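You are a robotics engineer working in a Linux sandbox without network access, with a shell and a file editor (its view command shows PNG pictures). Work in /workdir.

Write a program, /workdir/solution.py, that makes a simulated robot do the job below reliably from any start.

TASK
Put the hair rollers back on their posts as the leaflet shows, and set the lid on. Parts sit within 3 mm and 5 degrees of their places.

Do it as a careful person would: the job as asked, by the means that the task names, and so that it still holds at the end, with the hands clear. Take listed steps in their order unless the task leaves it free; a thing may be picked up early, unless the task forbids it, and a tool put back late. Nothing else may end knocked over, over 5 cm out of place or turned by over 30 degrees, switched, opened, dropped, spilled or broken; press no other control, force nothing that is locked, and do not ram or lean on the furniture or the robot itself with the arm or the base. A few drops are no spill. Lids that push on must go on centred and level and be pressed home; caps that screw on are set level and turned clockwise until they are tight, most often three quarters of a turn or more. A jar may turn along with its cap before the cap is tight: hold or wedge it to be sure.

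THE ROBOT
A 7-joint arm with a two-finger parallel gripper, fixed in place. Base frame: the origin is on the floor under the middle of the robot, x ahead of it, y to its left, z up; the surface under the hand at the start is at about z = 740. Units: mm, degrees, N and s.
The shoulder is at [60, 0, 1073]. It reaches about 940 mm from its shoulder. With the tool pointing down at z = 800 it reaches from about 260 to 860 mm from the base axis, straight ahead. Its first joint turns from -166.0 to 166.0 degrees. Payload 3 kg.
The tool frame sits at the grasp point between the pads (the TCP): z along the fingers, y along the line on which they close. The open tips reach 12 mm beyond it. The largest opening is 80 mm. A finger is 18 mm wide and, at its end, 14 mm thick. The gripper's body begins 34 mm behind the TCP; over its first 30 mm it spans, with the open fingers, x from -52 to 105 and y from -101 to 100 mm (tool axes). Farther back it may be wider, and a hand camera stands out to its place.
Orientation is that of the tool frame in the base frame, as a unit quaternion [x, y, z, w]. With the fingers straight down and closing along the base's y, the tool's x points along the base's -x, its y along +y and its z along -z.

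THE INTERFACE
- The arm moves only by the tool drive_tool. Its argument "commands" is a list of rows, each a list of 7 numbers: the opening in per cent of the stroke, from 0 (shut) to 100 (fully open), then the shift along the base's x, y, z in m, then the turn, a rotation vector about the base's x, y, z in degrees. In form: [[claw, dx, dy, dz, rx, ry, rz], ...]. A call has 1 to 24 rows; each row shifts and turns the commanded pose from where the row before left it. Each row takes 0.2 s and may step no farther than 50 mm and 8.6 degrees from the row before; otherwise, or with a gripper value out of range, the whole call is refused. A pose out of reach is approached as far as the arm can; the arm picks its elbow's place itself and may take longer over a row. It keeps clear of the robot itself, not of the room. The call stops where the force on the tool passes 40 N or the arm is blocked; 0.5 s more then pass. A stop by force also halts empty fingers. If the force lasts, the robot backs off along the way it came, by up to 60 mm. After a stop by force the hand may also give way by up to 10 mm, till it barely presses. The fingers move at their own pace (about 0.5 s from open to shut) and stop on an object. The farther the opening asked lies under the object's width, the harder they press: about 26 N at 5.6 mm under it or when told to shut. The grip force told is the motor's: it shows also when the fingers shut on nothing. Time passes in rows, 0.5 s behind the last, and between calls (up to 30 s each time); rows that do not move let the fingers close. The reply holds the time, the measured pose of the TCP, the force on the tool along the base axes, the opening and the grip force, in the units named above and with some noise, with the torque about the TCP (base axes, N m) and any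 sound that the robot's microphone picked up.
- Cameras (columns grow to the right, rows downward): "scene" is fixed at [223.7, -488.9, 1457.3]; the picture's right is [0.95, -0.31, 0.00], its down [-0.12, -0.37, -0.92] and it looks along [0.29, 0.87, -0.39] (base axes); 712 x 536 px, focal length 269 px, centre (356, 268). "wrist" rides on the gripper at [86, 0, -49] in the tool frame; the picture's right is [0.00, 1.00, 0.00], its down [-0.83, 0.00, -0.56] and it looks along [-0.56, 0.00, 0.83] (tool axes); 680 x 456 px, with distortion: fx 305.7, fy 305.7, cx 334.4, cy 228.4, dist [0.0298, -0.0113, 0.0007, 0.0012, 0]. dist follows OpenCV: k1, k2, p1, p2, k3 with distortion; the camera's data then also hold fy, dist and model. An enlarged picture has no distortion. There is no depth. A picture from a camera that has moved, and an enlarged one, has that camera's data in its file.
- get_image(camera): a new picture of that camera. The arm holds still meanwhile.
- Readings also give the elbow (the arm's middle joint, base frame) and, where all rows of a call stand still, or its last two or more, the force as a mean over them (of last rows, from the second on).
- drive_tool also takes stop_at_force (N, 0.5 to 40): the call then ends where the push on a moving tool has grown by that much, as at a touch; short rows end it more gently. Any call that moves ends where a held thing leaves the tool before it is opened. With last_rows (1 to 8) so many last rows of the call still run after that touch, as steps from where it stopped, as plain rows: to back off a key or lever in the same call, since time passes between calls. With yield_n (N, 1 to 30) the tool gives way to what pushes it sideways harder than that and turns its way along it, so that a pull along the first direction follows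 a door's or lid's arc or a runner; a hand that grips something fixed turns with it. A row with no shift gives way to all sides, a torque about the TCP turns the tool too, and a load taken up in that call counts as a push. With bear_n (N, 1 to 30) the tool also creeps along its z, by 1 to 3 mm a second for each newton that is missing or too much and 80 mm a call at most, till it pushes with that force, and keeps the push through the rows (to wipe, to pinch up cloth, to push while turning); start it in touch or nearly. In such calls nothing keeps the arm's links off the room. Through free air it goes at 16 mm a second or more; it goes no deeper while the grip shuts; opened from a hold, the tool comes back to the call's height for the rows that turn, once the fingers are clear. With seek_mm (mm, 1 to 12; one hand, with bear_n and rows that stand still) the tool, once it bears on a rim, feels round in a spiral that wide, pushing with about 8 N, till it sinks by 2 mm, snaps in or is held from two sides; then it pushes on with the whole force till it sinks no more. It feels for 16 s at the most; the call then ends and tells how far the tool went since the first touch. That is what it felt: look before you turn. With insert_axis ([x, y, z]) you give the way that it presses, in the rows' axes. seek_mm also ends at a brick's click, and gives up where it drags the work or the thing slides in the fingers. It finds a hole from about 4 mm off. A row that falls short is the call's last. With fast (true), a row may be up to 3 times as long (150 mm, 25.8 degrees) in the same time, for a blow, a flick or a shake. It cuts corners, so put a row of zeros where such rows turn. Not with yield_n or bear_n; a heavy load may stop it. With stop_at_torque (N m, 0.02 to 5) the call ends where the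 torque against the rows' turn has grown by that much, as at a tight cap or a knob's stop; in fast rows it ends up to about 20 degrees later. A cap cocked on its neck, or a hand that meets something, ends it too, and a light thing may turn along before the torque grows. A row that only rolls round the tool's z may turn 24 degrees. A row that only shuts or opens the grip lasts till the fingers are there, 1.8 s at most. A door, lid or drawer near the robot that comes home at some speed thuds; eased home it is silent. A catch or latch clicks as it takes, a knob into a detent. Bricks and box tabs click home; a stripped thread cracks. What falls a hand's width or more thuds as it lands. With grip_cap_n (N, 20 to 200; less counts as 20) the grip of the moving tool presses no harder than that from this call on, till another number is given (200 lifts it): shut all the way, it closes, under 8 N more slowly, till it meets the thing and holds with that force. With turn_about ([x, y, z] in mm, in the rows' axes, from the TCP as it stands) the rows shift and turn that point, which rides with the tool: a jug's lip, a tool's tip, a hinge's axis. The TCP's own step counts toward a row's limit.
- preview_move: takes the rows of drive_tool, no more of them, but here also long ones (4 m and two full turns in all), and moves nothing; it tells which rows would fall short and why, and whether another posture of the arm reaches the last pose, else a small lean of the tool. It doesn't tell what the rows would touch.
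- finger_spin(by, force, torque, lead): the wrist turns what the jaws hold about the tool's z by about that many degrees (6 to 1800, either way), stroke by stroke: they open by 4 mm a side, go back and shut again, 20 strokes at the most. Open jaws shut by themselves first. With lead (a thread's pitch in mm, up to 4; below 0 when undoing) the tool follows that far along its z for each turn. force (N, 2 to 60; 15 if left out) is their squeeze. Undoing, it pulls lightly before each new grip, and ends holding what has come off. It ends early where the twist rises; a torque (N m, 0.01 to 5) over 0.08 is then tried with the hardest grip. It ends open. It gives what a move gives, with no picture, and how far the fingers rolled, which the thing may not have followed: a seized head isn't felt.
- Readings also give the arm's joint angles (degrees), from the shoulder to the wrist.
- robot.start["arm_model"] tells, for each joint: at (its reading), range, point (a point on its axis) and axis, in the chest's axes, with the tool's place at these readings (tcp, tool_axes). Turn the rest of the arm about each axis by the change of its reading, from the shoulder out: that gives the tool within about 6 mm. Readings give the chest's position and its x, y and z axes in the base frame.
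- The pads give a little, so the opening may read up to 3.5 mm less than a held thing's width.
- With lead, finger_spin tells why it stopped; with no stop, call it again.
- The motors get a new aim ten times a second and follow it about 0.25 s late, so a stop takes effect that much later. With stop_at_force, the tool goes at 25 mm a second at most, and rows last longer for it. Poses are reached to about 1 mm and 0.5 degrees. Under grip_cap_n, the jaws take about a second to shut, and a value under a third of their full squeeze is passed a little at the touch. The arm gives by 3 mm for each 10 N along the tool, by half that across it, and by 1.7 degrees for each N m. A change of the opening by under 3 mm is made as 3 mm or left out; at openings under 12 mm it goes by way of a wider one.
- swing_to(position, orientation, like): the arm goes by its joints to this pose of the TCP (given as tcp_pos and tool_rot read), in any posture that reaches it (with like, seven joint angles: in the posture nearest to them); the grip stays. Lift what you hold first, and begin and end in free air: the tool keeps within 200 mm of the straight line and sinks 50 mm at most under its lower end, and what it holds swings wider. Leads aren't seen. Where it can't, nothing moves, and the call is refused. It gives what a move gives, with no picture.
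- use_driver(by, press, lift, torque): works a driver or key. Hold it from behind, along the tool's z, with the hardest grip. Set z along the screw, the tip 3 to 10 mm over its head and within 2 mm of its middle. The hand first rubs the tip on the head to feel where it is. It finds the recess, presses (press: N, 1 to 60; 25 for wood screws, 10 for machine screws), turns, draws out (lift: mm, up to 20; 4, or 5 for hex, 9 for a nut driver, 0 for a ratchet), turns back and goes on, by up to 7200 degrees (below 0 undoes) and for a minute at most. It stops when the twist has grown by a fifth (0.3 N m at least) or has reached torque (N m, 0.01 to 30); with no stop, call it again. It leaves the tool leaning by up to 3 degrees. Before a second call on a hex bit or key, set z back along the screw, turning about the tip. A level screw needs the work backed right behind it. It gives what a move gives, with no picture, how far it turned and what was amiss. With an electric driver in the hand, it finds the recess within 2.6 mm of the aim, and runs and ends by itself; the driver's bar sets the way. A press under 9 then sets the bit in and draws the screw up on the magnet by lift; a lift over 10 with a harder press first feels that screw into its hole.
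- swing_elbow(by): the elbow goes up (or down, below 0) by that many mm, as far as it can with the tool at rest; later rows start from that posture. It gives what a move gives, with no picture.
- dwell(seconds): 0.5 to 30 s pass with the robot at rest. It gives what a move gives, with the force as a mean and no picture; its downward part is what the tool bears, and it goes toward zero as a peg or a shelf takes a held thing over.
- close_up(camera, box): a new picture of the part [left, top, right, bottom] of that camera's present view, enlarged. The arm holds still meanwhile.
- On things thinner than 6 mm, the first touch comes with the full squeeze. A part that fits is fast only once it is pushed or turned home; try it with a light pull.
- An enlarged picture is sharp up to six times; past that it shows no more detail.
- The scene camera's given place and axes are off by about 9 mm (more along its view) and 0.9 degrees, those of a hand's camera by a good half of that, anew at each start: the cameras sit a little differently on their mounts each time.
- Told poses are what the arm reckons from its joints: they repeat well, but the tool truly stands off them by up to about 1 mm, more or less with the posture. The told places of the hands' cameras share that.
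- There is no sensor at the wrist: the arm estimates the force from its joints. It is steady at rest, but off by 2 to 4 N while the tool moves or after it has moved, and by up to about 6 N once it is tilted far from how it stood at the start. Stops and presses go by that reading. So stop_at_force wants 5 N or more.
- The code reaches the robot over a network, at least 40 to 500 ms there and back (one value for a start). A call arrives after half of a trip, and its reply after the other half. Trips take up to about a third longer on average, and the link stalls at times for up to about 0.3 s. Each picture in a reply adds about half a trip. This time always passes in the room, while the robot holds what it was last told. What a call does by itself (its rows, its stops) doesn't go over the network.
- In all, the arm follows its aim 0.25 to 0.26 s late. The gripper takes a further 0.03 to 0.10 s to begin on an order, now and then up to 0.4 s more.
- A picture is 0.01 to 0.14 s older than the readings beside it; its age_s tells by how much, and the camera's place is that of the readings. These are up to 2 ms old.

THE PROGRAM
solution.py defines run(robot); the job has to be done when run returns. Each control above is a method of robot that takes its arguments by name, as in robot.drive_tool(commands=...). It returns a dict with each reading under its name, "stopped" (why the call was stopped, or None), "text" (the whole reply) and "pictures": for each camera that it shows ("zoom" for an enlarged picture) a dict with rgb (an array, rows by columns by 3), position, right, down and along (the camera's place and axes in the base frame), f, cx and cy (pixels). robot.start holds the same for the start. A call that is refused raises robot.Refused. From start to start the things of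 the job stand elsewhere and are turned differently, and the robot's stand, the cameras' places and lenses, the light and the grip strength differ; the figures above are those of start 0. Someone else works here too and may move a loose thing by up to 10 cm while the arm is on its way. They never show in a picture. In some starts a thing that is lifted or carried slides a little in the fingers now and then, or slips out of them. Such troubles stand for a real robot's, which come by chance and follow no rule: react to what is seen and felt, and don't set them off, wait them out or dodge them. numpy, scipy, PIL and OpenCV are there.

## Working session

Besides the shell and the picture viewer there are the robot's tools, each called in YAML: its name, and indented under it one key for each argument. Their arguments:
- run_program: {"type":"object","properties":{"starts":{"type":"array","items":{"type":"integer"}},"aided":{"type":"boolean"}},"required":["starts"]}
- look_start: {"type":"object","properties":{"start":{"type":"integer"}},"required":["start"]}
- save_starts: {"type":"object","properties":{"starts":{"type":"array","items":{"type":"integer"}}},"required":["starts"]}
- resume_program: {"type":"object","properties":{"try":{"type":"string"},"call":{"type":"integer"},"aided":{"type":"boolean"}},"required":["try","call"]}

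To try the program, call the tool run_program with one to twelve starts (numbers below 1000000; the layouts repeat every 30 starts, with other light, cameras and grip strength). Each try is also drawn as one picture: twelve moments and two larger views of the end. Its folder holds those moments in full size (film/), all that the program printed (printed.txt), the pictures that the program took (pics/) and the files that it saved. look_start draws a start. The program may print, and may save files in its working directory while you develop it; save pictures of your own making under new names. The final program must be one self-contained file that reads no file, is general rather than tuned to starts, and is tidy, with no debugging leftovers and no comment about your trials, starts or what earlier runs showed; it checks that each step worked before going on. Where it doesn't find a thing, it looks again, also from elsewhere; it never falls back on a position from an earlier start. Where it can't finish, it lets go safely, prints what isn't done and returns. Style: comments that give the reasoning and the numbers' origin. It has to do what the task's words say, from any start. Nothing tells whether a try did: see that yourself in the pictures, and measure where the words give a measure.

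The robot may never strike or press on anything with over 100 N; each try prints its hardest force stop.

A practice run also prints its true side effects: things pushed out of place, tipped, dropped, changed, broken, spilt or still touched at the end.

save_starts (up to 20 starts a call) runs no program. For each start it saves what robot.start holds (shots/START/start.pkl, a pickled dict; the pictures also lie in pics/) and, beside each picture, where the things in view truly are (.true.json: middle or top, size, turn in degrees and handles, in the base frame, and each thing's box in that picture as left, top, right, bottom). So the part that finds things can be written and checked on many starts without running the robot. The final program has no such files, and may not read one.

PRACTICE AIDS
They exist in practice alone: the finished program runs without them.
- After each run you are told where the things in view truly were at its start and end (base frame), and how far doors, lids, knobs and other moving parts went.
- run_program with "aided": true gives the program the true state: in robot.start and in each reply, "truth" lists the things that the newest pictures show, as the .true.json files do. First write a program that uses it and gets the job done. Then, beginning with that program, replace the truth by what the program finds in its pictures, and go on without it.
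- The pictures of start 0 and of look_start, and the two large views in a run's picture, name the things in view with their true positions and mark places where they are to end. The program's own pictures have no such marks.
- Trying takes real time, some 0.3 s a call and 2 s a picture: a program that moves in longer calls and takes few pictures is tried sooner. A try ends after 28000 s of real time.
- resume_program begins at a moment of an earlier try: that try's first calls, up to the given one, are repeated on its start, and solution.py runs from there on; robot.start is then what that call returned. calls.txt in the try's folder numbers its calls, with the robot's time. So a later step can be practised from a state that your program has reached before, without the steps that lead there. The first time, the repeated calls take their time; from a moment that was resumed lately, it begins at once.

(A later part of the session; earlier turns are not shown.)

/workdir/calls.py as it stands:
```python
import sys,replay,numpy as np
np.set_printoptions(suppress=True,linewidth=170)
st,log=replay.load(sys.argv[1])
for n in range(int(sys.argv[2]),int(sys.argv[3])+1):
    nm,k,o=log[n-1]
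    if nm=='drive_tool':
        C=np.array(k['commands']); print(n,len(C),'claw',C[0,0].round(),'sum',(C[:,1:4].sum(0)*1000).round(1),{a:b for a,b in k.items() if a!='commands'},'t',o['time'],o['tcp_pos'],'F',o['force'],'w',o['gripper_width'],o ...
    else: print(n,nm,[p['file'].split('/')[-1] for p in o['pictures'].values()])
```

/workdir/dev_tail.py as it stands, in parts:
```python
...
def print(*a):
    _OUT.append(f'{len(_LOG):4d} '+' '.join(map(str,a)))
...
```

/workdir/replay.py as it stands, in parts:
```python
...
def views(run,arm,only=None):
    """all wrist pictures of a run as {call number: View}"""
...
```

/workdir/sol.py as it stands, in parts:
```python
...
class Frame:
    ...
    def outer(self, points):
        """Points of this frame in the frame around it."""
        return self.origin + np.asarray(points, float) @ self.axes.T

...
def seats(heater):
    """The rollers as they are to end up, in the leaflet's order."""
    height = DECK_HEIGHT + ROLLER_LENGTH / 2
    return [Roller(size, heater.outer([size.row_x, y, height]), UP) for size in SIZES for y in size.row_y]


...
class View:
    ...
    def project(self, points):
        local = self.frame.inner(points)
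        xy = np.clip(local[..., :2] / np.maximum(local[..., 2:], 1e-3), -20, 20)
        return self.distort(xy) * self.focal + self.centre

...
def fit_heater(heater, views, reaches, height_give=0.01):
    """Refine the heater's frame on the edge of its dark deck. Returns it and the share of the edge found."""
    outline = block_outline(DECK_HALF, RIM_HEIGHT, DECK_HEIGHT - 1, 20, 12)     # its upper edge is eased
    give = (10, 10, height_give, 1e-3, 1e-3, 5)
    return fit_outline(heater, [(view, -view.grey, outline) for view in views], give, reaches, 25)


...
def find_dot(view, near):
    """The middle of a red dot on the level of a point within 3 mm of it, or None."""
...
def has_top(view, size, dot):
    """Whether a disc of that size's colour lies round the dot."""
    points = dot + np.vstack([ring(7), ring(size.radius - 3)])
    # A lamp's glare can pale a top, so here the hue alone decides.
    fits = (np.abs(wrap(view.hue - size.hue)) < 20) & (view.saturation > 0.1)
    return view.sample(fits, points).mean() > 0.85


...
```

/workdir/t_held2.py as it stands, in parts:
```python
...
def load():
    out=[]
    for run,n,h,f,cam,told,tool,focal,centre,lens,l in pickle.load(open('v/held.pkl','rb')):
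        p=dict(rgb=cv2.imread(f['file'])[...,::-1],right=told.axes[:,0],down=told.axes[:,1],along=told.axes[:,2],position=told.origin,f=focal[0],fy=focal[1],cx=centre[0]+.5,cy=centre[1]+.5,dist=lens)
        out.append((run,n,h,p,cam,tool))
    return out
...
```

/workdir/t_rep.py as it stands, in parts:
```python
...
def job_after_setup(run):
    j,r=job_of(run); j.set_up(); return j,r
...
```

run_program:
  starts: [215,216,219,220,222,226,229,232]

```text
start 215: the program ran to its end; ended at 787 s after 433 calls; force stops 1, the hardest at 40 N; side effects: none; picture: runs/037_start215/film.png
truly, at the start (base frame, mm): large hair roller middle [437.0, 228.0, 771.0], turned 109.0 degrees; large hair roller middle [438.0, 125.0, 771.0], turned 89.0 degrees; large hair roller middle [652.0, 208.0, 771.0], turned 85.0 degrees; large hair roller middle [780.0, 137.0, 771.0], turned 108.0 degrees; medium hair roller middle [497.0, 190.0, 771.0], turned 117.0 degrees; medium hair roller middle [683.0, 83.0, 771.0], turned 88.0 degrees; medium hair roller middle [769.0, 299.0, 771.0], turned 113.0 degrees; medium hair roller middle [834.0, 68.0, 755.0], turned 71.0 degrees; small hair roller middle [492.0, 105.0, 771.0], turned 91.0 degrees; small hair roller middle [557.0, 208.0, 771.0], turned 89.0 degrees; small hair roller middle [614.0, 35.0, 771.0], turned 119.0 degrees; small hair roller middle [767.0, 244.0, 771.0], turned 92.0 degrees; small hair roller middle [717.0, 161.0, 752.0], turned 21.0 degrees; clear lid middle [629.0, 638.0, 789.0], turned -8.0 degrees; white pump middle [618.0, -30.0, 812.0], turned 90.0 degrees; screw collar middle [524.0, -20.0, 748.0], turned 90.0 degrees
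truly, at the end (base frame, mm): large hair roller middle [686.0, 409.0, 812.0], turned 124.0 degrees; large hair roller middle [686.0, 297.0, 812.0], turned 117.0 degrees; large hair roller middle [686.0, 353.0, 812.0], turned 71.0 degrees; large hair roller middle [686.0, 464.0, 812.0], turned 139.0 degrees; medium hair roller middle [633.0, 464.0, 812.0], turned 132.0 degrees; medium hair roller middle [633.0, 408.0, 812.0], turned 80.0 degrees; medium hair roller middle [633.0, 352.0, 812.0], turned 7.0 degrees; medium hair roller middle [633.0, 297.0, 812.0], turned -173.0 degrees; small hair roller middle [585.0, 380.0, 812.0], turned 136.0 degrees; small hair roller middle [584.0, 470.0, 812.0], turned 104.0 degrees; small hair roller middle [585.0, 335.0, 812.0], turned -135.0 degrees; small hair roller middle [585.0, 426.0, 812.0], turned -176.0 degrees; small hair roller middle [585.0, 290.0, 812.0], turned -166.0 degrees; clear lid middle [635.0, 381.0, 823.0], turned 90.0 degrees; roller heater middle [635.0, 380.0, 784.0], turned -90.0 degrees; screw collar middle [524.0, -20.0, 748.0], turned 90.0 degrees
699 s;  433 Done: the rollers are on their posts and the lid is on.

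start 216: the program ran to its end; ended at 856 s after 486 calls; force stops 0; side effects: none; picture: runs/037_start216/film.png
truly, at the start (base frame, mm): large hair roller middle [401.0, 301.0, 771.0], turned 96.0 degrees; large hair roller middle [533.0, 42.0, 771.0], turned 81.0 degrees; large hair roller middle [788.0, 258.0, 771.0], turned 71.0 degrees; large hair roller middle [840.0, 131.0, 771.0], turned 80.0 degrees; medium hair roller middle [611.0, 132.0, 771.0], turned 73.0 degrees; medium hair roller middle [698.0, 56.0, 771.0], turned 120.0 degrees; medium hair roller middle [786.0, 144.0, 771.0], turned 82.0 degrees; medium hair roller middle [789.0, 50.0, 755.0], turned 94.0 degrees; small hair roller middle [448.0, 204.0, 771.0], turned 160.0 degrees; small hair roller middle [530.0, 191.0, 771.0], turned -56.0 degrees; small hair roller middle [526.0, 99.0, 771.0], turned 51.0 degrees; small hair roller middle [648.0, 215.0, 771.0], turned 73.0 degrees; small hair roller middle [677.0, 126.0, 752.0], turned 23.0 degrees; clear lid middle [665.0, 652.0, 789.0], turned 2.0 degrees; roller heater middle [635.0, 380.0, 784.0], turned -90.0 degrees
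truly, at the end (base frame, mm): large hair roller middle [686.0, 465.0, 812.0], turned 89.0 degrees; large hair roller middle [687.0, 408.0, 812.0], turned 155.0 degrees; large hair roller middle [686.0, 353.0, 812.0], turned 93.0 degrees; large hair roller middle [686.0, 296.0, 812.0], turned 124.0 degrees; medium hair roller middle [632.0, 465.0, 812.0], turned 96.0 degrees; medium hair roller middle [633.0, 353.0, 812.0], turned -128.0 degrees; medium hair roller middle [633.0, 409.0, 812.0], turned 104.0 degrees; medium hair roller middle [633.0, 297.0, 812.0], turned -179.0 degrees; small hair roller middle [585.0, 381.0, 812.0], turned -140.0 degrees; small hair roller middle [584.0, 470.0, 812.0], turned -40.0 degrees; small hair roller middle [584.0, 426.0, 812.0], turned 149.0 degrees; small hair roller middle [585.0, 335.0, 812.0], turned 45.0 degrees; small hair roller middle [585.0, 290.0, 812.0], turned -120.0 degrees; clear lid middle [635.0, 381.0, 823.0], turned 90.0 degrees; roller heater middle [635.0, 380.0, 784.0], turned -90.0 degrees; screw collar middle [524.0, -20.0, 748.0], turned 90.0 degrees
758 s;   34 Setback: the fingers closed to 0.0 mm, on a part that is 37 mm wi |  486 Done: the rollers are on their posts and the lid is on.

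start 219: the program ran to its end; ended at 1408 s after 681 calls; force stops 1, the hardest at 40 N; side effects: none; picture: runs/037_start219/film.png
truly, at the start (base frame, mm): large hair roller middle [475.0, 285.0, 771.0], turned 124.0 degrees; large hair roller middle [411.0, 214.0, 771.0], turned -49.0 degrees; large hair roller middle [657.0, 229.0, 771.0], turned 91.0 degrees; large hair roller middle [863.0, 194.0, 771.0], turned 82.0 degrees; medium hair roller middle [600.0, 199.0, 771.0], turned -1.0 degrees; medium hair roller middle [693.0, 80.0, 771.0], turned 103.0 degrees; medium hair roller middle [793.0, 314.0, 771.0], turned 90.0 degrees; medium hair roller middle [809.0, 93.0, 755.0], turned 74.0 degrees; small hair roller middle [494.0, 151.0, 771.0], turned 110.0 degrees; small hair roller middle [538.0, 230.0, 771.0], turned 111.0 degrees; small hair roller middle [601.0, 104.0, 771.0], turned 81.0 degrees; small hair roller middle [694.0, 146.0, 771.0], turned 77.0 degrees; small hair roller middle [716.0, 216.0, 752.0], turned -5.0 degrees; clear lid middle [624.0, 687.0, 789.0], turned -1.0 degrees; roller heater middle [635.0, 430.0, 784.0], turned -90.0 degrees
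truly, at the end (base frame, mm): large hair roller middle [686.0, 402.0, 812.0], turned -96.0 degrees; large hair roller middle [686.0, 346.0, 812.0], turned 158.0 degrees; large hair roller middle [686.0, 514.0, 812.0], turned 106.0 degrees; large hair roller middle [686.0, 458.0, 812.0], turned 121.0 degrees; medium hair roller middle [633.0, 514.0, 812.0], turned 20.0 degrees; medium hair roller middle [633.0, 402.0, 812.0], turned -143.0 degrees; medium hair roller middle [633.0, 458.0, 812.0], turned 105.0 degrees; medium hair roller middle [633.0, 346.0, 812.0], turned -173.0 degrees; small hair roller middle [585.0, 475.0, 812.0], turned -160.0 degrees; small hair roller middle [584.0, 520.0, 812.0], turned 132.0 degrees; small hair roller middle [585.0, 385.0, 812.0], turned 171.0 degrees; small hair roller middle [585.0, 430.0, 812.0], turned 136.0 degrees; small hair roller middle [585.0, 340.0, 812.0], turned -121.0 degrees; clear lid middle [635.0, 429.0, 823.0], turned 90.0 degrees; roller heater middle [635.0, 430.0, 784.0], turned -90.0 degrees; screw collar middle [524.0, 30.0, 748.0], turned 90.0 degrees
1030 s;   52 Setback: the arm did not get where it was sent (stopped in row 3: |  136 Setback: the arm did not get where it was sent (stopped in row 4: |  681 Done: the rollers are on their posts and the lid is on.

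start 220: the program ran to its end; ended at 1350 s after 723 calls; force stops 0; side effects: none; picture: runs/037_start220/film.png
truly, at the start (base frame, mm): large hair roller middle [489.0, 324.0, 771.0], turned 66.0 degrees; large hair roller middle [438.0, 134.0, 771.0], turned 101.0 degrees; large hair roller middle [772.0, 358.0, 771.0], turned 80.0 degrees; large hair roller middle [816.0, 181.0, 771.0], turned 75.0 degrees; medium hair roller middle [538.0, 229.0, 771.0], turned 61.0 degrees; medium hair roller middle [695.0, 115.0, 771.0], turned 100.0 degrees; medium hair roller middle [763.0, 300.0, 771.0], turned 95.0 degrees; medium hair roller middle [830.0, 90.0, 755.0], turned 83.0 degrees; small hair roller middle [464.0, 241.0, 771.0], turned 97.0 degrees; small hair roller middle [598.0, 222.0, 771.0], turned 64.0 degrees; small hair roller middle [518.0, 117.0, 771.0], turned 131.0 degrees; small hair roller middle [645.0, 182.0, 771.0], turned 94.0 degrees; small hair roller middle [690.0, 225.0, 752.0], turned 5.0 degrees; clear lid middle [621.0, 713.0, 789.0], turned 0.0 degrees; white pump middle [618.0, 20.0, 812.0], turned 90.0 degrees; screw collar middle [524.0, 30.0, 748.0], turned 90.0 degrees
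truly, at the end (base frame, mm): large hair roller middle [686.0, 458.0, 812.0], turned 74.0 degrees; large hair roller middle [686.0, 402.0, 812.0], turned 123.0 degrees; large hair roller middle [686.0, 347.0, 812.0], turned -3.0 degrees; large hair roller middle [686.0, 514.0, 812.0], turned 98.0 degrees; medium hair roller middle [633.0, 458.0, 812.0], turned 74.0 degrees; medium hair roller middle [634.0, 402.0, 812.0], turned -173.0 degrees; medium hair roller middle [634.0, 514.0, 812.0], turned 109.0 degrees; medium hair roller middle [633.0, 347.0, 812.0], turned -173.0 degrees; small hair roller middle [586.0, 340.0, 812.0], turned -135.0 degrees; small hair roller middle [585.0, 520.0, 812.0], turned 78.0 degrees; small hair roller middle [585.0, 475.0, 812.0], turned -140.0 degrees; small hair roller middle [585.0, 430.0, 812.0], turned 168.0 degrees; small hair roller middle [585.0, 385.0, 812.0], turned -158.0 degrees; clear lid middle [635.0, 430.0, 823.0], turned 90.0 degrees; roller heater middle [635.0, 430.0, 784.0], turned -90.0 degrees; screw collar middle [524.0, 30.0, 748.0], turned 90.0 degrees
1033 s;  128 Setback: the arm did not get where it was sent (stopped in row 4: |  208 Setback: the arm did not get where it was sent (stopped in row 9: |  454 Setback: the arm did not get where it was sent (stopped in row 4: |  723 Done: the rollers are on their posts and the lid is on.

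start 222: the program ran to its end; ended at 1303 s after 694 calls; force stops 0; side effects: none; picture: runs/037_start222/film.png
truly, at the start (base frame, mm): large hair roller middle [481.0, 336.0, 771.0], turned 116.0 degrees; large hair roller middle [436.0, 218.0, 771.0], turned 81.0 degrees; large hair roller middle [768.0, 346.0, 771.0], turned 76.0 degrees; large hair roller middle [663.0, 261.0, 771.0], turned 94.0 degrees; medium hair roller middle [606.0, 193.0, 771.0], turned 58.0 degrees; medium hair roller middle [792.0, 179.0, 771.0], turned 57.0 degrees; medium hair roller middle [781.0, 278.0, 771.0], turned 69.0 degrees; medium hair roller middle [778.0, 101.0, 755.0], turned 83.0 degrees; small hair roller middle [544.0, 205.0, 771.0], turned -158.0 degrees; small hair roller middle [592.0, 247.0, 771.0], turned 70.0 degrees; small hair roller middle [595.0, 84.0, 771.0], turned 87.0 degrees; small hair roller middle [677.0, 183.0, 771.0], turned 121.0 degrees; small hair roller middle [728.0, 217.0, 752.0], turned 7.0 degrees; clear lid middle [623.0, 702.0, 789.0], turned 2.0 degrees; white pump middle [618.0, 20.0, 812.0], turned 90.0 degrees; white pump middle [680.0, 20.0, 812.0], turned 90.0 degrees
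truly, at the end (base frame, mm): large hair roller middle [687.0, 346.0, 812.0], turned 117.0 degrees; large hair roller middle [687.0, 458.0, 812.0], turned 96.0 degrees; large hair roller middle [686.0, 401.0, 812.0], turned 106.0 degrees; large hair roller middle [686.0, 514.0, 812.0], turned 73.0 degrees; medium hair roller middle [633.0, 402.0, 812.0], turned 49.0 degrees; medium hair roller middle [633.0, 514.0, 812.0], turned 74.0 degrees; medium hair roller middle [633.0, 458.0, 812.0], turned 84.0 degrees; medium hair roller middle [633.0, 347.0, 812.0], turned -173.0 degrees; small hair roller middle [585.0, 520.0, 812.0], turned -143.0 degrees; small hair roller middle [585.0, 430.0, 812.0], turned 127.0 degrees; small hair roller middle [586.0, 385.0, 812.0], turned 177.0 degrees; small hair roller middle [586.0, 475.0, 812.0], turned -139.0 degrees; small hair roller middle [585.0, 340.0, 812.0], turned -164.0 degrees; clear lid middle [635.0, 430.0, 823.0], turned 90.0 degrees; roller heater middle [635.0, 430.0, 784.0], turned -90.0 degrees; screw collar middle [524.0, 30.0, 748.0], turned 90.0 degrees
994 s;  110 Setback: the arm did not get where it was sent (stopped in row 7: |  424 Setback: a roller is not seen on its post |  453 Setback: a roller is not seen on its post |  482 Setback: a roller is not seen on its post |  511 Setback: a roller is not seen on its post |  540 Setback: a roller is not seen on its post |  569 Setback: a roller is not seen on its post |  598 Setback: a roller is not seen on its post |  694 Done: the rollers are on their posts and the lid is on.

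start 226: the program ran to its end; ended at 1164 s after 677 calls; force stops 1, the hardest at 58 N; side effects: none; picture: runs/037_start226/film.png
truly, at the start (base frame, mm): large hair roller middle [465.0, 174.0, 771.0], turned 69.0 degrees; large hair roller middle [468.0, 18.0, 771.0], turned 88.0 degrees; large hair roller middle [678.0, 142.0, 771.0], turned 82.0 degrees; large hair roller middle [821.0, 64.0, 771.0], turned 87.0 degrees; medium hair roller middle [611.0, 85.0, 771.0], turned 85.0 degrees; medium hair roller middle [544.0, -11.0, 771.0], turned 124.0 degrees; medium hair roller middle [798.0, 159.0, 771.0], turned 111.0 degrees; medium hair roller middle [760.0, 0.0, 755.0], turned 114.0 degrees; small hair roller middle [537.0, 148.0, 771.0], turned 72.0 degrees; small hair roller middle [613.0, 139.0, 771.0], turned 127.0 degrees; small hair roller middle [519.0, 100.0, 771.0], turned 67.0 degrees; small hair roller middle [601.0, 33.0, 771.0], turned 65.0 degrees; small hair roller middle [683.0, 59.0, 752.0], turned -6.0 degrees; clear lid middle [661.0, 588.0, 789.0], turned -2.0 degrees; white pump middle [618.0, -80.0, 812.0], turned 90.0 degrees; screw collar middle [524.0, -70.0, 748.0], turned 90.0 degrees
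truly, at the end (base frame, mm): large hair roller middle [686.0, 358.0, 812.0], turned 91.0 degrees; large hair roller middle [687.0, 246.0, 812.0], turned 133.0 degrees; large hair roller middle [686.0, 303.0, 812.0], turned 82.0 degrees; large hair roller middle [686.0, 414.0, 812.0], turned 115.0 degrees; medium hair roller middle [634.0, 357.0, 812.0], turned 93.0 degrees; medium hair roller middle [633.0, 414.0, 812.0], turned 162.0 degrees; medium hair roller middle [633.0, 303.0, 812.0], turned -102.0 degrees; medium hair roller middle [633.0, 246.0, 812.0], turned -178.0 degrees; small hair roller middle [585.0, 421.0, 812.0], turned 87.0 degrees; small hair roller middle [585.0, 241.0, 812.0], turned -63.0 degrees; small hair roller middle [586.0, 375.0, 812.0], turned 165.0 degrees; small hair roller middle [585.0, 331.0, 812.0], turned -174.0 degrees; small hair roller middle [584.0, 285.0, 812.0], turned -167.0 degrees; clear lid middle [635.0, 331.0, 823.0], turned -90.0 degrees; roller heater middle [635.0, 330.0, 784.0], turned -90.0 degrees; screw collar middle [524.0, -70.0, 748.0], turned 90.0 degrees
918 s;  112 Setback: the arm did not get where it was sent (stopped in row 11 |  369 Setback: the arm did not get where it was sent (stopped in row 4: |  472 Setback: the arm did not get where it was sent (stopped in row 4: |  677 Done: the rollers are on their posts and the lid is on.

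start 229: the program ran to its end; ended at 946 s after 590 calls; force stops 0; side effects: none; picture: runs/037_start229/film.png
truly, at the start (base frame, mm): large hair roller middle [490.0, 363.0, 771.0], turned 94.0 degrees; large hair roller middle [500.0, 115.0, 771.0], turned 57.0 degrees; large hair roller middle [777.0, 299.0, 771.0], turned 77.0 degrees; large hair roller middle [779.0, 165.0, 771.0], turned 96.0 degrees; medium hair roller middle [506.0, 255.0, 771.0], turned 163.0 degrees; medium hair roller middle [677.0, 131.0, 771.0], turned 90.0 degrees; medium hair roller middle [788.0, 236.0, 771.0], turned 96.0 degrees; medium hair roller middle [855.0, 111.0, 755.0], turned 112.0 degrees; small hair roller middle [661.0, 223.0, 771.0], turned 78.0 degrees; small hair roller middle [596.0, 197.0, 771.0], turned 81.0 degrees; small hair roller middle [604.0, 119.0, 771.0], turned 83.0 degrees; small hair roller middle [663.0, 178.0, 771.0], turned 90.0 degrees; small hair roller middle [714.0, 226.0, 752.0], turned -7.0 degrees; clear lid middle [631.0, 688.0, 789.0], turned -11.0 degrees; white pump middle [618.0, 20.0, 812.0], turned 90.0 degrees; screw collar middle [524.0, -36.0, 748.0], turned 90.0 degrees
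truly, at the end (base frame, mm): large hair roller middle [686.0, 402.0, 812.0], turned 102.0 degrees; large hair roller middle [686.0, 458.0, 812.0], turned 84.0 degrees; large hair roller middle [686.0, 345.0, 812.0], turned 83.0 degrees; large hair roller middle [686.0, 514.0, 812.0], turned 118.0 degrees; medium hair roller middle [633.0, 514.0, 812.0], turned 178.0 degrees; medium hair roller middle [633.0, 402.0, 812.0], turned -179.0 degrees; medium hair roller middle [633.0, 458.0, 812.0], turned 118.0 degrees; medium hair roller middle [633.0, 346.0, 812.0], turned -173.0 degrees; small hair roller middle [585.0, 475.0, 812.0], turned 139.0 degrees; small hair roller middle [585.0, 520.0, 812.0], turned 97.0 degrees; small hair roller middle [584.0, 385.0, 812.0], turned 76.0 degrees; small hair roller middle [585.0, 431.0, 812.0], turned 162.0 degrees; small hair roller middle [585.0, 340.0, 812.0], turned -114.0 degrees; clear lid middle [631.0, 688.0, 789.0], turned -11.0 degrees; roller heater middle [635.0, 430.0, 784.0], turned -90.0 degrees; screw collar middle [524.0, 30.0, 748.0], turned 90.0 degrees
753 s;  327 Setback: a roller is not seen on its post |  356 Setback: a roller is not seen on its post |  385 Setback: a roller is not seen on its post |  414 Setback: a roller is not seen on its post |  443 Setback: a roller is not seen on its post |  472 Setback: a roller is not seen on its post |  501 Setback: a roller is not seen on its post |  530 Setback: a roller is not seen on its post |  559 Setback: a roller is not seen on its post |  588 Setback: a roller is not seen on its post |  590 Not done: the lid is not on.

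start 232: the program ran to its end; ended at 719 s after 420 calls; force stops 0; side effects: none; picture: runs/037_start232/film.png
truly, at the start (base frame, mm): large hair roller middle [480.0, 210.0, 771.0], turned 124.0 degrees; large hair roller middle [514.0, -4.0, 771.0], turned 174.0 degrees; large hair roller middle [669.0, 133.0, 771.0], turned 102.0 degrees; large hair roller middle [790.0, 82.0, 771.0], turned 94.0 degrees; medium hair roller middle [609.0, 80.0, 771.0], turned 114.0 degrees; medium hair roller middle [545.0, 100.0, 771.0], turned 94.0 degrees; medium hair roller middle [772.0, 262.0, 771.0], turned 118.0 degrees; medium hair roller middle [778.0, -11.0, 755.0], turned 88.0 degrees; small hair roller middle [461.0, 90.0, 771.0], turned 164.0 degrees; small hair roller middle [608.0, 138.0, 771.0], turned 131.0 degrees; small hair roller middle [590.0, -25.0, 771.0], turned -140.0 degrees; small hair roller middle [774.0, 187.0, 771.0], turned 97.0 degrees; small hair roller middle [686.0, 56.0, 752.0], turned 12.0 degrees; clear lid middle [663.0, 573.0, 789.0], turned 0.0 degrees; white pump middle [618.0, -80.0, 812.0], turned 90.0 degrees; white pump middle [680.0, -80.0, 812.0], turned 90.0 degrees
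truly, at the end (base frame, mm): large hair roller middle [687.0, 247.0, 812.0], turned 140.0 degrees; large hair roller middle [686.0, 415.0, 812.0], turned -148.0 degrees; large hair roller middle [686.0, 303.0, 812.0], turned 132.0 degrees; large hair roller middle [686.0, 358.0, 812.0], turned 132.0 degrees; medium hair roller middle [633.0, 359.0, 812.0], turned 121.0 degrees; medium hair roller middle [634.0, 415.0, 812.0], turned 116.0 degrees; medium hair roller middle [633.0, 303.0, 812.0], turned 21.0 degrees; medium hair roller middle [633.0, 247.0, 812.0], turned -175.0 degrees; small hair roller middle [585.0, 286.0, 812.0], turned -167.0 degrees; small hair roller middle [585.0, 375.0, 812.0], turned -153.0 degrees; small hair roller middle [586.0, 330.0, 812.0], turned -149.0 degrees; small hair roller middle [585.0, 421.0, 812.0], turned 119.0 degrees; small hair roller middle [585.0, 240.0, 812.0], turned -172.0 degrees; clear lid middle [635.0, 330.0, 823.0], turned -90.0 degrees; roller heater middle [635.0, 330.0, 784.0], turned -90.0 degrees; screw collar middle [524.0, -70.0, 748.0], turned 90.0 degrees
642 s;  420 Done: the rollers are on their posts and the lid is on.
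```

```bash
cd /workdir; sed -n 560,702p src/40_view.py; cat t_rep.py replay.py; for s in 215 219 226; do grep -n "stopped" runs/037_start$s/out.txt | cut -c1-170; done
```

```text
def creaminess(view):
    return view.grey + 3 * view.redness


def leaflet_outline(_eye=None):
    points, tangents, normals = rectangle((LEAFLET_LENGTH / 2, LEAFLET_HALF_WIDTH), 20, 8)
    upright = np.array([[0, 0, 1], [0, 1, 0], [1, 0, 0]])
    return points @ upright + UP * LEAFLET_LENGTH / 2, tangents @ upright, normals @ upright


def find_leaflet(view, bench):
    """The leaflet's frame, searched for behind the heater, or None."""
    image = np.minimum(creaminess(view), 1.1 * np.percentile(creaminess(view), 90))
    points, _, normals = leaflet_outline()
    places = [bench.leaning(LEAFLET_NEAR_X + x, y) for x, y in lattice(np.arange(-80, 81, 5), np.arange(-170, 171, 5))]
    inside, outside = (np.array([place.outer(points + by * normals) for place in places]) for by in (-4, 5))
    steps = np.clip(view.sample(image, inside) - view.sample(image, outside), -40, 40)
    best = places[np.sum(steps * view.sees(inside) * view.sees(outside), axis=1).argmax()]
    leaflet, found = fit_outline(best, [(view, image, leaflet_outline)], (6, 10, 2, 0.2, 2, 2), (7, 5, 4), 12)
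    return leaflet if found > 0.4 else None


def yellowness(view):
    """In light and shade alike this is about 18 on the lid's handle and 0 on the lid round it.

    Blue is capped so that a handle which a lamp burns out to white still counts.
    """
    return view.rgb[..., :2].mean(2) - np.minimum(view.rgb[..., 2], 235)


def handle_outline(eye):
    """The outline of a rounded block: those edges of its core that the sight lines graze, moved out."""
    core, points, tangents, sides = HANDLE_HALF - HANDLE_ROUNDING, [], [], []
    for along in np.eye(3):
        for a, b in lattice((-1, 1), (-1, 1)):
            side = a * np.roll(along, 1) + b * np.roll(along, 2)
            edge = core * (side + np.linspace(-0.85, 0.85, 12)[:, None] * along)
            out = unit(np.cross(edge[0] - eye, along))
            out *= np.sign(out @ side)
            if (out * side >= 0).all():
                points.append(edge + HANDLE_ROUNDING * out)
                tangents.append(np.tile(along, (12, 1)))
                sides.append(np.tile(out, (12, 1)))
    return np.vstack(points), np.vstack(tangents), np.vstack(sides)


def fit_lid(lid, views, give, reaches):
    """Refine the clear lid's frame on its opaque handle. Returns it and the share of the outline found."""
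    traces = [(view, yellowness(view), handle_outline) for view in views]
    handle, found = fit_outline(lid.raised(HANDLE_LEVEL), traces, give, reaches, 5)
    return handle.raised(-HANDLE_LEVEL), found


def spot_lid(view, bench):
    """Where one picture shows the lid, taking it to be level, or None."""
    yellow = cv2.GaussianBlur(yellowness(view), (0, 0), 1) * (view.saturation < 0.35) * view.open
    corners = lattice(*((HANDLE_HALF - 1.3)[:, None] * [-1, 1])) + HANDLE_LEVEL * UP

    def match(lid, blob):
        shadow = view.shadow(lid.outer(corners))
        return (shadow & blob).sum() / (shadow | blob).sum()

    best, found = 0.72, None
    for least in (8, 12):
        mask = cv2.morphologyEx(np.uint8(yellow > least), cv2.MORPH_OPEN, np.ones((5, 5)))
        count, labels, stats, centres = cv2.connectedComponentsWithStats(mask)
        # It stands on the table or the heater, or has come to rest on the rollers.
        for label, floor in lattice(np.arange(1, count), np.arange(0, 106, 17.5)):
            label = int(label)
            middle = view.on_level(centres[label], bench.table + floor + HANDLE_LEVEL)
            area = stats[label, cv2.CC_STAT_AREA] * (np.linalg.norm(middle - view.frame.origin) / view.focal[0]) ** 2
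            borne = floor == 0 or np.linalg.norm((middle - bench.heater.origin)[:2]) < 200
            # A long face is 1200 mm2, and the others add to that.
            if 900 < area < 2800 and borne and all(map(bench.on_table, middle + ring(LID_HALF[1] - 15, 8))):
                blob = labels == label
                for yaw in range(0, 180, 10):
                    lid = Frame.level(middle - HANDLE_LEVEL * UP, yaw)
                    if match(lid, blob) > best:
                        best, found = match(lid, blob), lid
    return found and fit_lid(found, [view], (10, 10, 0.01, 1e-3, 1e-3, 5), (4, 3, 2))[0]


def measure_lid(views, bench):
    """The lid's frame, however it is tilted, from pictures taken from several sides; or None."""
    sightings = [(view, lid) for view in views for lid in [spot_lid(view, bench)] if lid]
    if len(sightings) < 2:
        return None
    eyes = np.array([view.frame.origin for view, _ in sightings])
    rays = unit(np.array([lid.outer(HANDLE_LEVEL * UP) for _, lid in sightings]) - eyes)
    middle = least_squares(lambda point: np.cross(point - eyes, rays).ravel(), eyes[0] + 200 * rays[0]).x
    handle = Frame(middle, sightings[0][1].axes)
    guesses = [handle.nudged(np.r_[0, 0, 0, tilt]).raised(-HANDLE_LEVEL) for tilt in lattice((0, -20, 20), (0, -15, 15), (0,))]
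    fits = [fit_lid(guess, views, (10, 10, 10, 5, 10, 10), (6, 4, 3, 2, 1.5, 1.2)) for guess in guesses]
    lid, found = max(fits, key=lambda fit: fit[1] + 0.5 * fit[0].axes[2, 2])
    # So narrow a handle shows a tilt only to a few degrees; a smaller one is taken to be none.
    if angle_between(lid.axes[:, 2], UP) < 6:
        level = Frame.level(lid.outer(HANDLE_LEVEL * UP) - HANDLE_LEVEL * UP, lid.yaw)
        lid, found = fit_lid(level, views, (10, 10, 10, 1e-3, 1e-3, 10), (2, 1.5, 1.2))
    return lid if found > 0.5 else None


def is_seated(view, seat):
    """Whether the picture shows a dot of the right roller where it is when the roller is home."""
    dot = find_dot(view, seat.top)
    return dot is not None and np.linalg.norm(dot - seat.top) < 3 and has_top(view, seat.size, dot)


def is_empty(view, seat):
    """Whether the picture looks right through the place where a seated roller's top would be."""
    points = seat.top + ring(7)
    return view.sees(points).all() and view.sample(view.any_roller(), points).mean() < 0.3


def in_each_other(a, b):
    spine = a.middle + np.linspace(-20, 20, 5)[:, None] * a.axis
    return rod_distance(spine, b.middle, b.axis, b.size.radius, ROLLER_LENGTH).min() < a.size.radius / 2


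def same_roller(roller, others):
    """The one of the others that is this roller, unmoved but for errors of measurement, or None."""
    return next((other for other in others if other.size is roller.size and abs(other.axis @ roller.axis) > 0.97
                 and np.linalg.norm(other.middle - roller.middle) < 8), None)


def in_sight(view, points, roller, bench):
    """Which of a roller's points are in the picture, near enough, and not behind something else."""
    eye = view.frame.origin
    lines = points[:, None] + np.linspace(0.03, 0.6, 40)[:, None] * (eye - points[:, None])
    free = bench.distance(lines, [roller]).min(axis=1) > 1
    return view.sees(points) & free & (np.linalg.norm(points - eye, axis=1) < 520)


def denied(views, roller, bench):
    """Whether most pictures with a free sight of its place show no such colour there."""
    spine = roller.middle + np.linspace(-20, 20, 5)[:, None] * roller.axis
    votes = []
    for view in views:
        free = in_sight(view, spine, roller, bench)
        if free.sum() >= 3:
            votes.append(view.sample(view.coloured(roller.size), spine[free]).mean() < 0.5)
    return len(votes) > 0 and np.mean(votes) > 0.5
import sys,replay,numpy as np
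np.set_printoptions(suppress=True,linewidth=170)
import sol
from sol import *
def job_of(run):
    """a Job whose moves are skipped and whose looks give the log's pictures in turn"""
    r=replay.Fake(run); j=Job(r); arm=j.arm; look=arm.look
    def nxt():
        while r.log[r.n][0]!='get_image':
            if 'tcp_pos' in r.log[r.n][2]: arm.note(r.log[r.n][2])
            r.n+=1
        return look()
    arm.look=nxt; j.travel=lambda goal:None; arm.move=lambda *a,**k:None
    return j,r
def job_after_setup(run):
    j,r=job_of(run); j.set_up(); return j,r
def show(b): print([(r.size.name[0],r.middle.round().tolist(),r.axis.round(1).tolist() if not r.upright else 'up',r.top_known) for r in b.loose])
def draw(view,pts,col=(0,255,0),im=None,k=2):
    if im is None: im=cv2.resize(np.clip(view.rgb,0,255).astype(np.uint8)[...,::-1],None,fx=k,fy=k,interpolation=cv2.INTER_CUBIC)
    for p in (view.project(pts)+0.5)*k-0.5: cv2.circle(im,tuple(np.round(p*8).astype(int)),8,col,-1,cv2.LINE_AA,3)
    return im
import pickle, cv2, numpy as np, glob
class End(Exception): pass
def load(run):
    st,log=pickle.load(open(f'runs/{run}/log.pkl','rb'))
    files=sorted(glob.glob(f'runs/{run}/pics/*.png'),key=lambda f:(int(f.split('/')[-1].split('_')[0]),f))
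    for c,p in st['pictures'].items():
        p['file']=f'runs/{run}/pics/000_{c}.png'; p['rgb']=cv2.imread(p['file'])[...,::-1].copy()
    files=[f for f in files if '/000_' not in f]
    for nm,k,o in log:
        for c,p in o['pictures'].items(): p['file']=files.pop(0)
    return st,log
def full(p): return dict(p,rgb=cv2.imread(p['file'])[...,::-1].copy())
class Fake:
    Refused=type('Refused',(Exception,),{})
    def __init__(s,run,stop=None): s.run=run; s.start,s.log=load(run); s.n=0; s.stop=stop or len(s.log)
    def __getattr__(s,name):
        def call(**kw):
            if s.n>=s.stop: raise End('log over')
            nm,k,o=s.log[s.n]; s.n+=1
            if nm!=name: raise End(f'call {s.n}: {nm} logged, {name} asked')
            o=dict(o); o['pictures']={c:full(p) for c,p in o['pictures'].items()}
            return o
        return call
def views(run,arm,only=None):
    """all wrist pictures of a run as {call number: View}"""
    st,log=load(run); out={}
    for n,(nm,k,o) in enumerate(log,1):
        if 'gripper_width' in o: arm.note(o)
        for c,p in o['pictures'].items():
            if only is None or n in only: out[n]=arm.view(full(p)); out[n].file=p['file']
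    return out
16:  80    [stopped: stopped in row 4: the force on the tool passed its limit at 40 N (the readings are from af]
8:  52    [stopped: stopped in row 3: the held thing left the tool; the commanded pose is now the measured one]
9:  52 Setback: the arm did not get where it was sent (stopped in row 3: the held thing left the tool; the commanded pose is now the measured one)
18: 136    [stopped: stopped in row 4: the held thing left the tool; the commanded pose is now the measured one]
19: 136 Setback: the arm did not get where it was sent (stopped in row 4: the held thing left the tool; the commanded pose is now the measured one)
45: 312    [stopped: stopped in row 4: the force on the tool passed its limit at 40 N (the readings are from af]
24: 112    [stopped: stopped in row 11: the held thing left the tool; the commanded pose is now the measured on]
25: 112 Setback: the arm did not get where it was sent (stopped in row 11: the held thing left the tool; the commanded pose is now the measured one)
70: 365    [stopped: stopped in row 4: the force on the tool passed its limit at 58 N (the readings are from af]
71: 369    [stopped: stopped in row 4: the held thing left the tool; the commanded pose is now the measured one]
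72: 369 Setback: the arm did not get where it was sent (stopped in row 4: the held thing left the tool; the commanded pose is now the measured one)
87: 472    [stopped: stopped in row 4: the held thing left the tool; the commanded pose is now the measured one]
88: 472 Setback: the arm did not get where it was sent (stopped in row 4: the held thing left the tool; the commanded pose is now the measured one)
```

```bash
cd /workdir; for a in "215 76 83" "219 308 315" "226 360 369"; do set -- $a; echo == $1; awk -v a=$2 -v b=$3 '$1>=a-3 && $1<=b' runs/037_start$1/out.txt | cut -c1-150; python calls.py 037_start$1 $2 $3 | cut -c1-190; done
cat > t_seat.py <<'E'
from t_rep import *
run=sys.argv[1]; j,r=job_after_setup(run); b=j.bench
want=list(map(int,sys.argv[2:])); ims=[]
V=replay.views(run,j.arm,only=set(range(want[0],want[1]+1)))
V=dict(list(V.items())[-2:])
b.heater,f=fit_heater(b.heater,list(V.values()),(8,5,3,2)); print(b.heater.origin,f)
for n,v in V.items():
    out=[]
    for k,s in enumerate(seats(b.heater)):
        d=find_dot(v,s.top)
        out.append(f'{k}:'+('nodot' if d is None else f'{np.linalg.norm(d-s.top):.1f}'+('' if has_top(v,s.size,d) else 'NOTOP')))
    print(n,*out)
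    c=v.project(b.heater.outer([0,0,100])).astype(int); im=cv2.imread(v.file)[max(c[1]-150,0):c[1]+150,max(c[0]-160,0):c[0]+160]
    ims.append(cv2.resize(im,(640,600),interpolation=cv2.INTER_CUBIC))
cv2.imwrite(f'v/seat_{run}.png',np.hstack(ims))
E
python t_seat.py 037_start229 318 327 | tail -3; python t_seat.py 037_start222 415 424 | tail -3
```

```text
== 215
  77  take large [438. 125. 771.] [0. 0. 1.] True [438. 125. 794.  15.   0.   0.] 2
  80    [stopped: stopped in row 4: the force on the tool passed its limit at 40 N (the readings are from af]
76 13 claw 100.0 sum [-248.  -227.   -38.9] {} t 149.7 [437.5, 125.2, 859.0] F [-0.1, 2.3, -0.8] w 79.6 0.1 
77 get_image ['097_wrist.png']
78 3 claw 61.0 sum [  0.9  -0.5 -19.6] {} t 152.7 [438.9, 124.8, 839.8] F [-0.1, -0.9, -0.3] w 48.6 0.0 
79 12 claw 61.0 sum [ -0.6  -0.3 -45.6] {'stop_at_force': 8.0} t 155.7 [438.3, 124.9, 794.7] F [0.2, 0.4, -0.7] w 48.6 0.1 
80 5 claw 52.0 sum [0. 0. 0.] {'grip_cap_n': 30.0} t 157.2 [438.3, 124.8, 794.7] F [0.7, 0.7, -0.5] w 36.3 27.9 stopped in row 4: the force on the tool passed its limit at 40 N (the readings
81 2 claw 0.0 sum [0. 0. 0.] {} t 158.4 [438.4, 124.9, 794.6] F [0.9, 0.8, -0.1] w 36.3 28.2 
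82 5 claw 0.0 sum [-0.   0.1 30. ] {} t 160.1 [437.9, 124.6, 824.9] F [0.5, 0.5, -2.0] w 36.2 27.7 
83 preview_move []
== 219
 309  take large [386. 371. 771.] [0. 0. 1.] True [386. 371. 794.  45.   0.   0.] 0
 312    [stopped: stopped in row 4: the force on the tool passed its limit at 40 N (the readings are from af]
308 19 claw 100.0 sum [-0.4  3.   2. ] {} t 621.6 [385.3, 370.4, 858.9] F [-0.9, 1.2, 1.0] w 79.6 0.1 
309 get_image ['352_wrist.png']
310 4 claw 61.0 sum [  0.2  -0.2 -20. ] {} t 625.1 [385.6, 371.1, 839.1] F [0.1, 0.1, 1.5] w 48.6 0.2 
311 12 claw 61.0 sum [  0.1  -0.5 -45.2] {'stop_at_force': 8.0} t 628.4 [385.4, 370.6, 794.2] F [-0.8, 2.0, -0.9] w 48.6 0.1 
312 5 claw 52.0 sum [0. 0. 0.] {'grip_cap_n': 30.0} t 630.0 [385.6, 370.5, 794.5] F [-0.5, 1.0, -2.1] w 36.8 22.6 stopped in row 4: the force on the tool passed its limit at 40 N (the readin
313 2 claw 0.0 sum [0. 0. 0.] {} t 632.0 [385.6, 370.4, 794.4] F [-0.6, 1.7, -1.8] w 36.8 25.4 
314 4 claw 0.0 sum [ 0. -0. 30.] {} t 633.7 [385.7, 370.1, 824.6] F [-0.6, 0.0, -0.6] w 36.8 24.8 
315 preview_move []
== 226
 362  take small [613. 140. 771.] [0. 0. 1.] True [613. 140. 794.  38.   0.   0.] 1
 365    [stopped: stopped in row 4: the force on the tool passed its limit at 58 N (the readings are from af]
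 369    [stopped: stopped in row 4: the held thing left the tool; the commanded pose is now the measured one]
 369 Setback: the arm did not get where it was sent (stopped in row 4: the held thing left the tool; the commanded pose is now the measured one)
360 preview_move []
361 19 claw 100.0 sum [  28.2 -235.4  -39.4] {} t 656.4 [613.1, 139.7, 858.7] F [0.6, 1.7, 0.2] w 79.9 0.1 
362 get_image ['409_wrist.png']
363 3 claw 46.0 sum [ -0.7  -0.1 -19.9] {} t 659.0 [612.6, 139.4, 838.6] F [0.5, 0.5, -0.4] w 47.0 0.0 
364 11 claw 46.0 sum [  0.2   0.2 -44.7] {'stop_at_force': 8.0} t 661.8 [612.4, 139.6, 794.2] F [-0.5, 0.9, 1.4] w 37.0 0.0 
365 5 claw 38.0 sum [0. 0. 0.] {'grip_cap_n': 30.0} t 663.4 [612.1, 139.3, 793.7] F [0.2, 2.0, 0.5] w 36.0 0.0 stopped in row 4: the force on the tool passed its limit at 58 N (the readings 
366 2 claw 0.0 sum [0. 0. 0.] {} t 665.1 [612.2, 139.6, 794.1] F [1.4, 3.1, 0.3] w 25.9 25.6 
367 5 claw 0.0 sum [ 0.1 -0.1 30. ] {} t 666.7 [612.3, 139.6, 823.7] F [-0.4, 1.1, -0.5] w 25.9 25.8 
368 preview_move []
369 17 claw 0.0 sum [-27.5 189.6  86.4] {} t 668.2 [612.1, 139.5, 915.2] F [1.4, 0.4, -1.3] w 7.9 0.0 stopped in row 4: the held thing left the tool; the commanded pose is now the measured o
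[634.47368637 429.81875288 739.87773723] 0.5163934426229508
324 0:0.3 1:0.3 2:0.6 3:1.0 4:0.8 5:0.8 6:0.1 7:0.1 8:nodot 9:nodot 10:nodot 11:nodot 12:nodot
327 0:0.1 1:0.1 2:0.5 3:0.8 4:0.6 5:0.7 6:0.2 7:0.3 8:0.9 9:0.8 10:0.8 11:0.5 12:nodot
[634.55169032 430.05944271 739.99390607] 0.5
421 0:0.5 1:1.0 2:0.7 3:1.0 4:0.8 5:0.3 6:0.7 7:0.7 8:nodot 9:nodot 10:nodot 11:nodot 12:nodot
424 0:0.2 1:0.9 2:0.3 3:0.8 4:0.5 5:0.2 6:0.8 7:1.0 8:0.5 9:0.6 10:0.1 11:0.8 12:nodot
```

```bash
cd /workdir; python - <<'E'
import pickle,glob,numpy as np
st,log=pickle.load(open('runs/037_start226/log.pkl','rb'))
print(log[364][1]); print(log[364][2]['text'][:900])
T=[]
for f in sorted(glob.glob('runs/0[23]*/log.pkl')):
    st,log=pickle.load(open(f,'rb'))
    for n,(nm,k,o) in enumerate(log):
        if k.get('grip_cap_n'):
            p=log[n-1][2]
            T.append((o['time']-p['time'],np.linalg.norm(o['force']),o['force'][2],o['gripper_width']))
            if o['stopped']: print(f.split('/')[1],n+1,[round(c[0]*.8,1) for c in k['commands']],p['gripper_width'],o['gripper_width'],round(o['time']-p['time'],1),o['tcp_pos'][2],o['stopped'][:70])
T=np.array(T); print(len(T),np.percentile(T[:,0],[0,10,50,90,100]),np.percentile(T[:,1],[50,90,99,100]))
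E
cat dev_probe.py | head -40
```

```text
{'commands': [[37.5, 0, 0, 0, 0, 0, 0], [33.125, 0, 0, 0, 0, 0, 0], [33.125, 0, 0, 0, 0, 0, 0], [0.0, 0, 0, 0, 0, 0, 0], [0.0, 0, 0, 0, 0, 0, 0]], 'grip_cap_n': 30.0}
time: 663.4
tcp_pos: [612.1, 139.3, 793.7]
tool_rot: [-0.321, 0.947, 0.001, -0.002]
force: [0.2, 2.0, 0.5]
mean force: [-0.65, 2.11, 1.34]
torque: [-0.36, 0.25, 0.13]
gripper_width: 36.0
grasp_force: 0.0
joint angles: [15.7, 30.5, -1.4, 122.0, 2.0, 27.6, -24.8]
elbow: [282.8, 61.0, 1303.0]
joints allow a turn about the tool's z of: [180.0, -220.0]
chest position: [-0.1, 0.0, 1073.0]
chest axes: [[1.0, 0.0, 0.0], [0.0, 1.0, 0.0], [0.0, 0.0, 1.0]]
stops so far: 1, the hardest at 58 N
stopped in row 4: the force on the tool passed its limit at 58 N (the readings are from after the stop); the commanded pose is now the measured one
022_start102 299 [35.6, 32.1, 32.1, 0.0, 0.0] 42.4 31.4 1.3 755.4 stopped in row 3: the held thing left the tool; the commanded pose is 
022_start104 219 [35.6, 32.1, 32.1, 0.0, 0.0] 42.8 31.1 1.8 758.8 stopped in row 3: the held thing left the tool; the commanded pose is 
024_start150 142 [35.6, 32.1, 32.1, 0.0, 0.0] 42.6 31.4 1.4 755.0 stopped in row 3: the held thing left the tool; the commanded pose is 
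037_start215 80 [41.6, 38.1, 38.1, 0.0, 0.0] 48.6 36.3 1.5 794.7 stopped in row 4: the force on the tool passed its limit at 40 N (the 
037_start219 312 [41.6, 38.1, 38.1, 0.0, 0.0] 48.6 36.8 1.6 794.5 stopped in row 4: the force on the tool passed its limit at 40 N (the 
037_start226 365 [30.0, 26.5, 26.5, 0.0, 0.0] 37.0 36.0 1.6 793.7 stopped in row 4: the force on the tool passed its limit at 58 N (the 
668 [1.3 1.7 2.  2.4 3.4] [1.61554944 2.88790582 4.41941375 6.341924  ]
def _probe(robot):
    np.set_printoptions(suppress=True)
    job=Job(robot); job.set_up(); b=job.bench; arm=job.arm
    for _ in range(5):
        try: job.close()
        except Setback as e: print('Setback',e); job.empty_hand()
        if job.closed: break
    job.withdraw()
    _bi.print([l for l in _OUT if 'lid at' in l][-1:])
run=_wrap(_probe)
```

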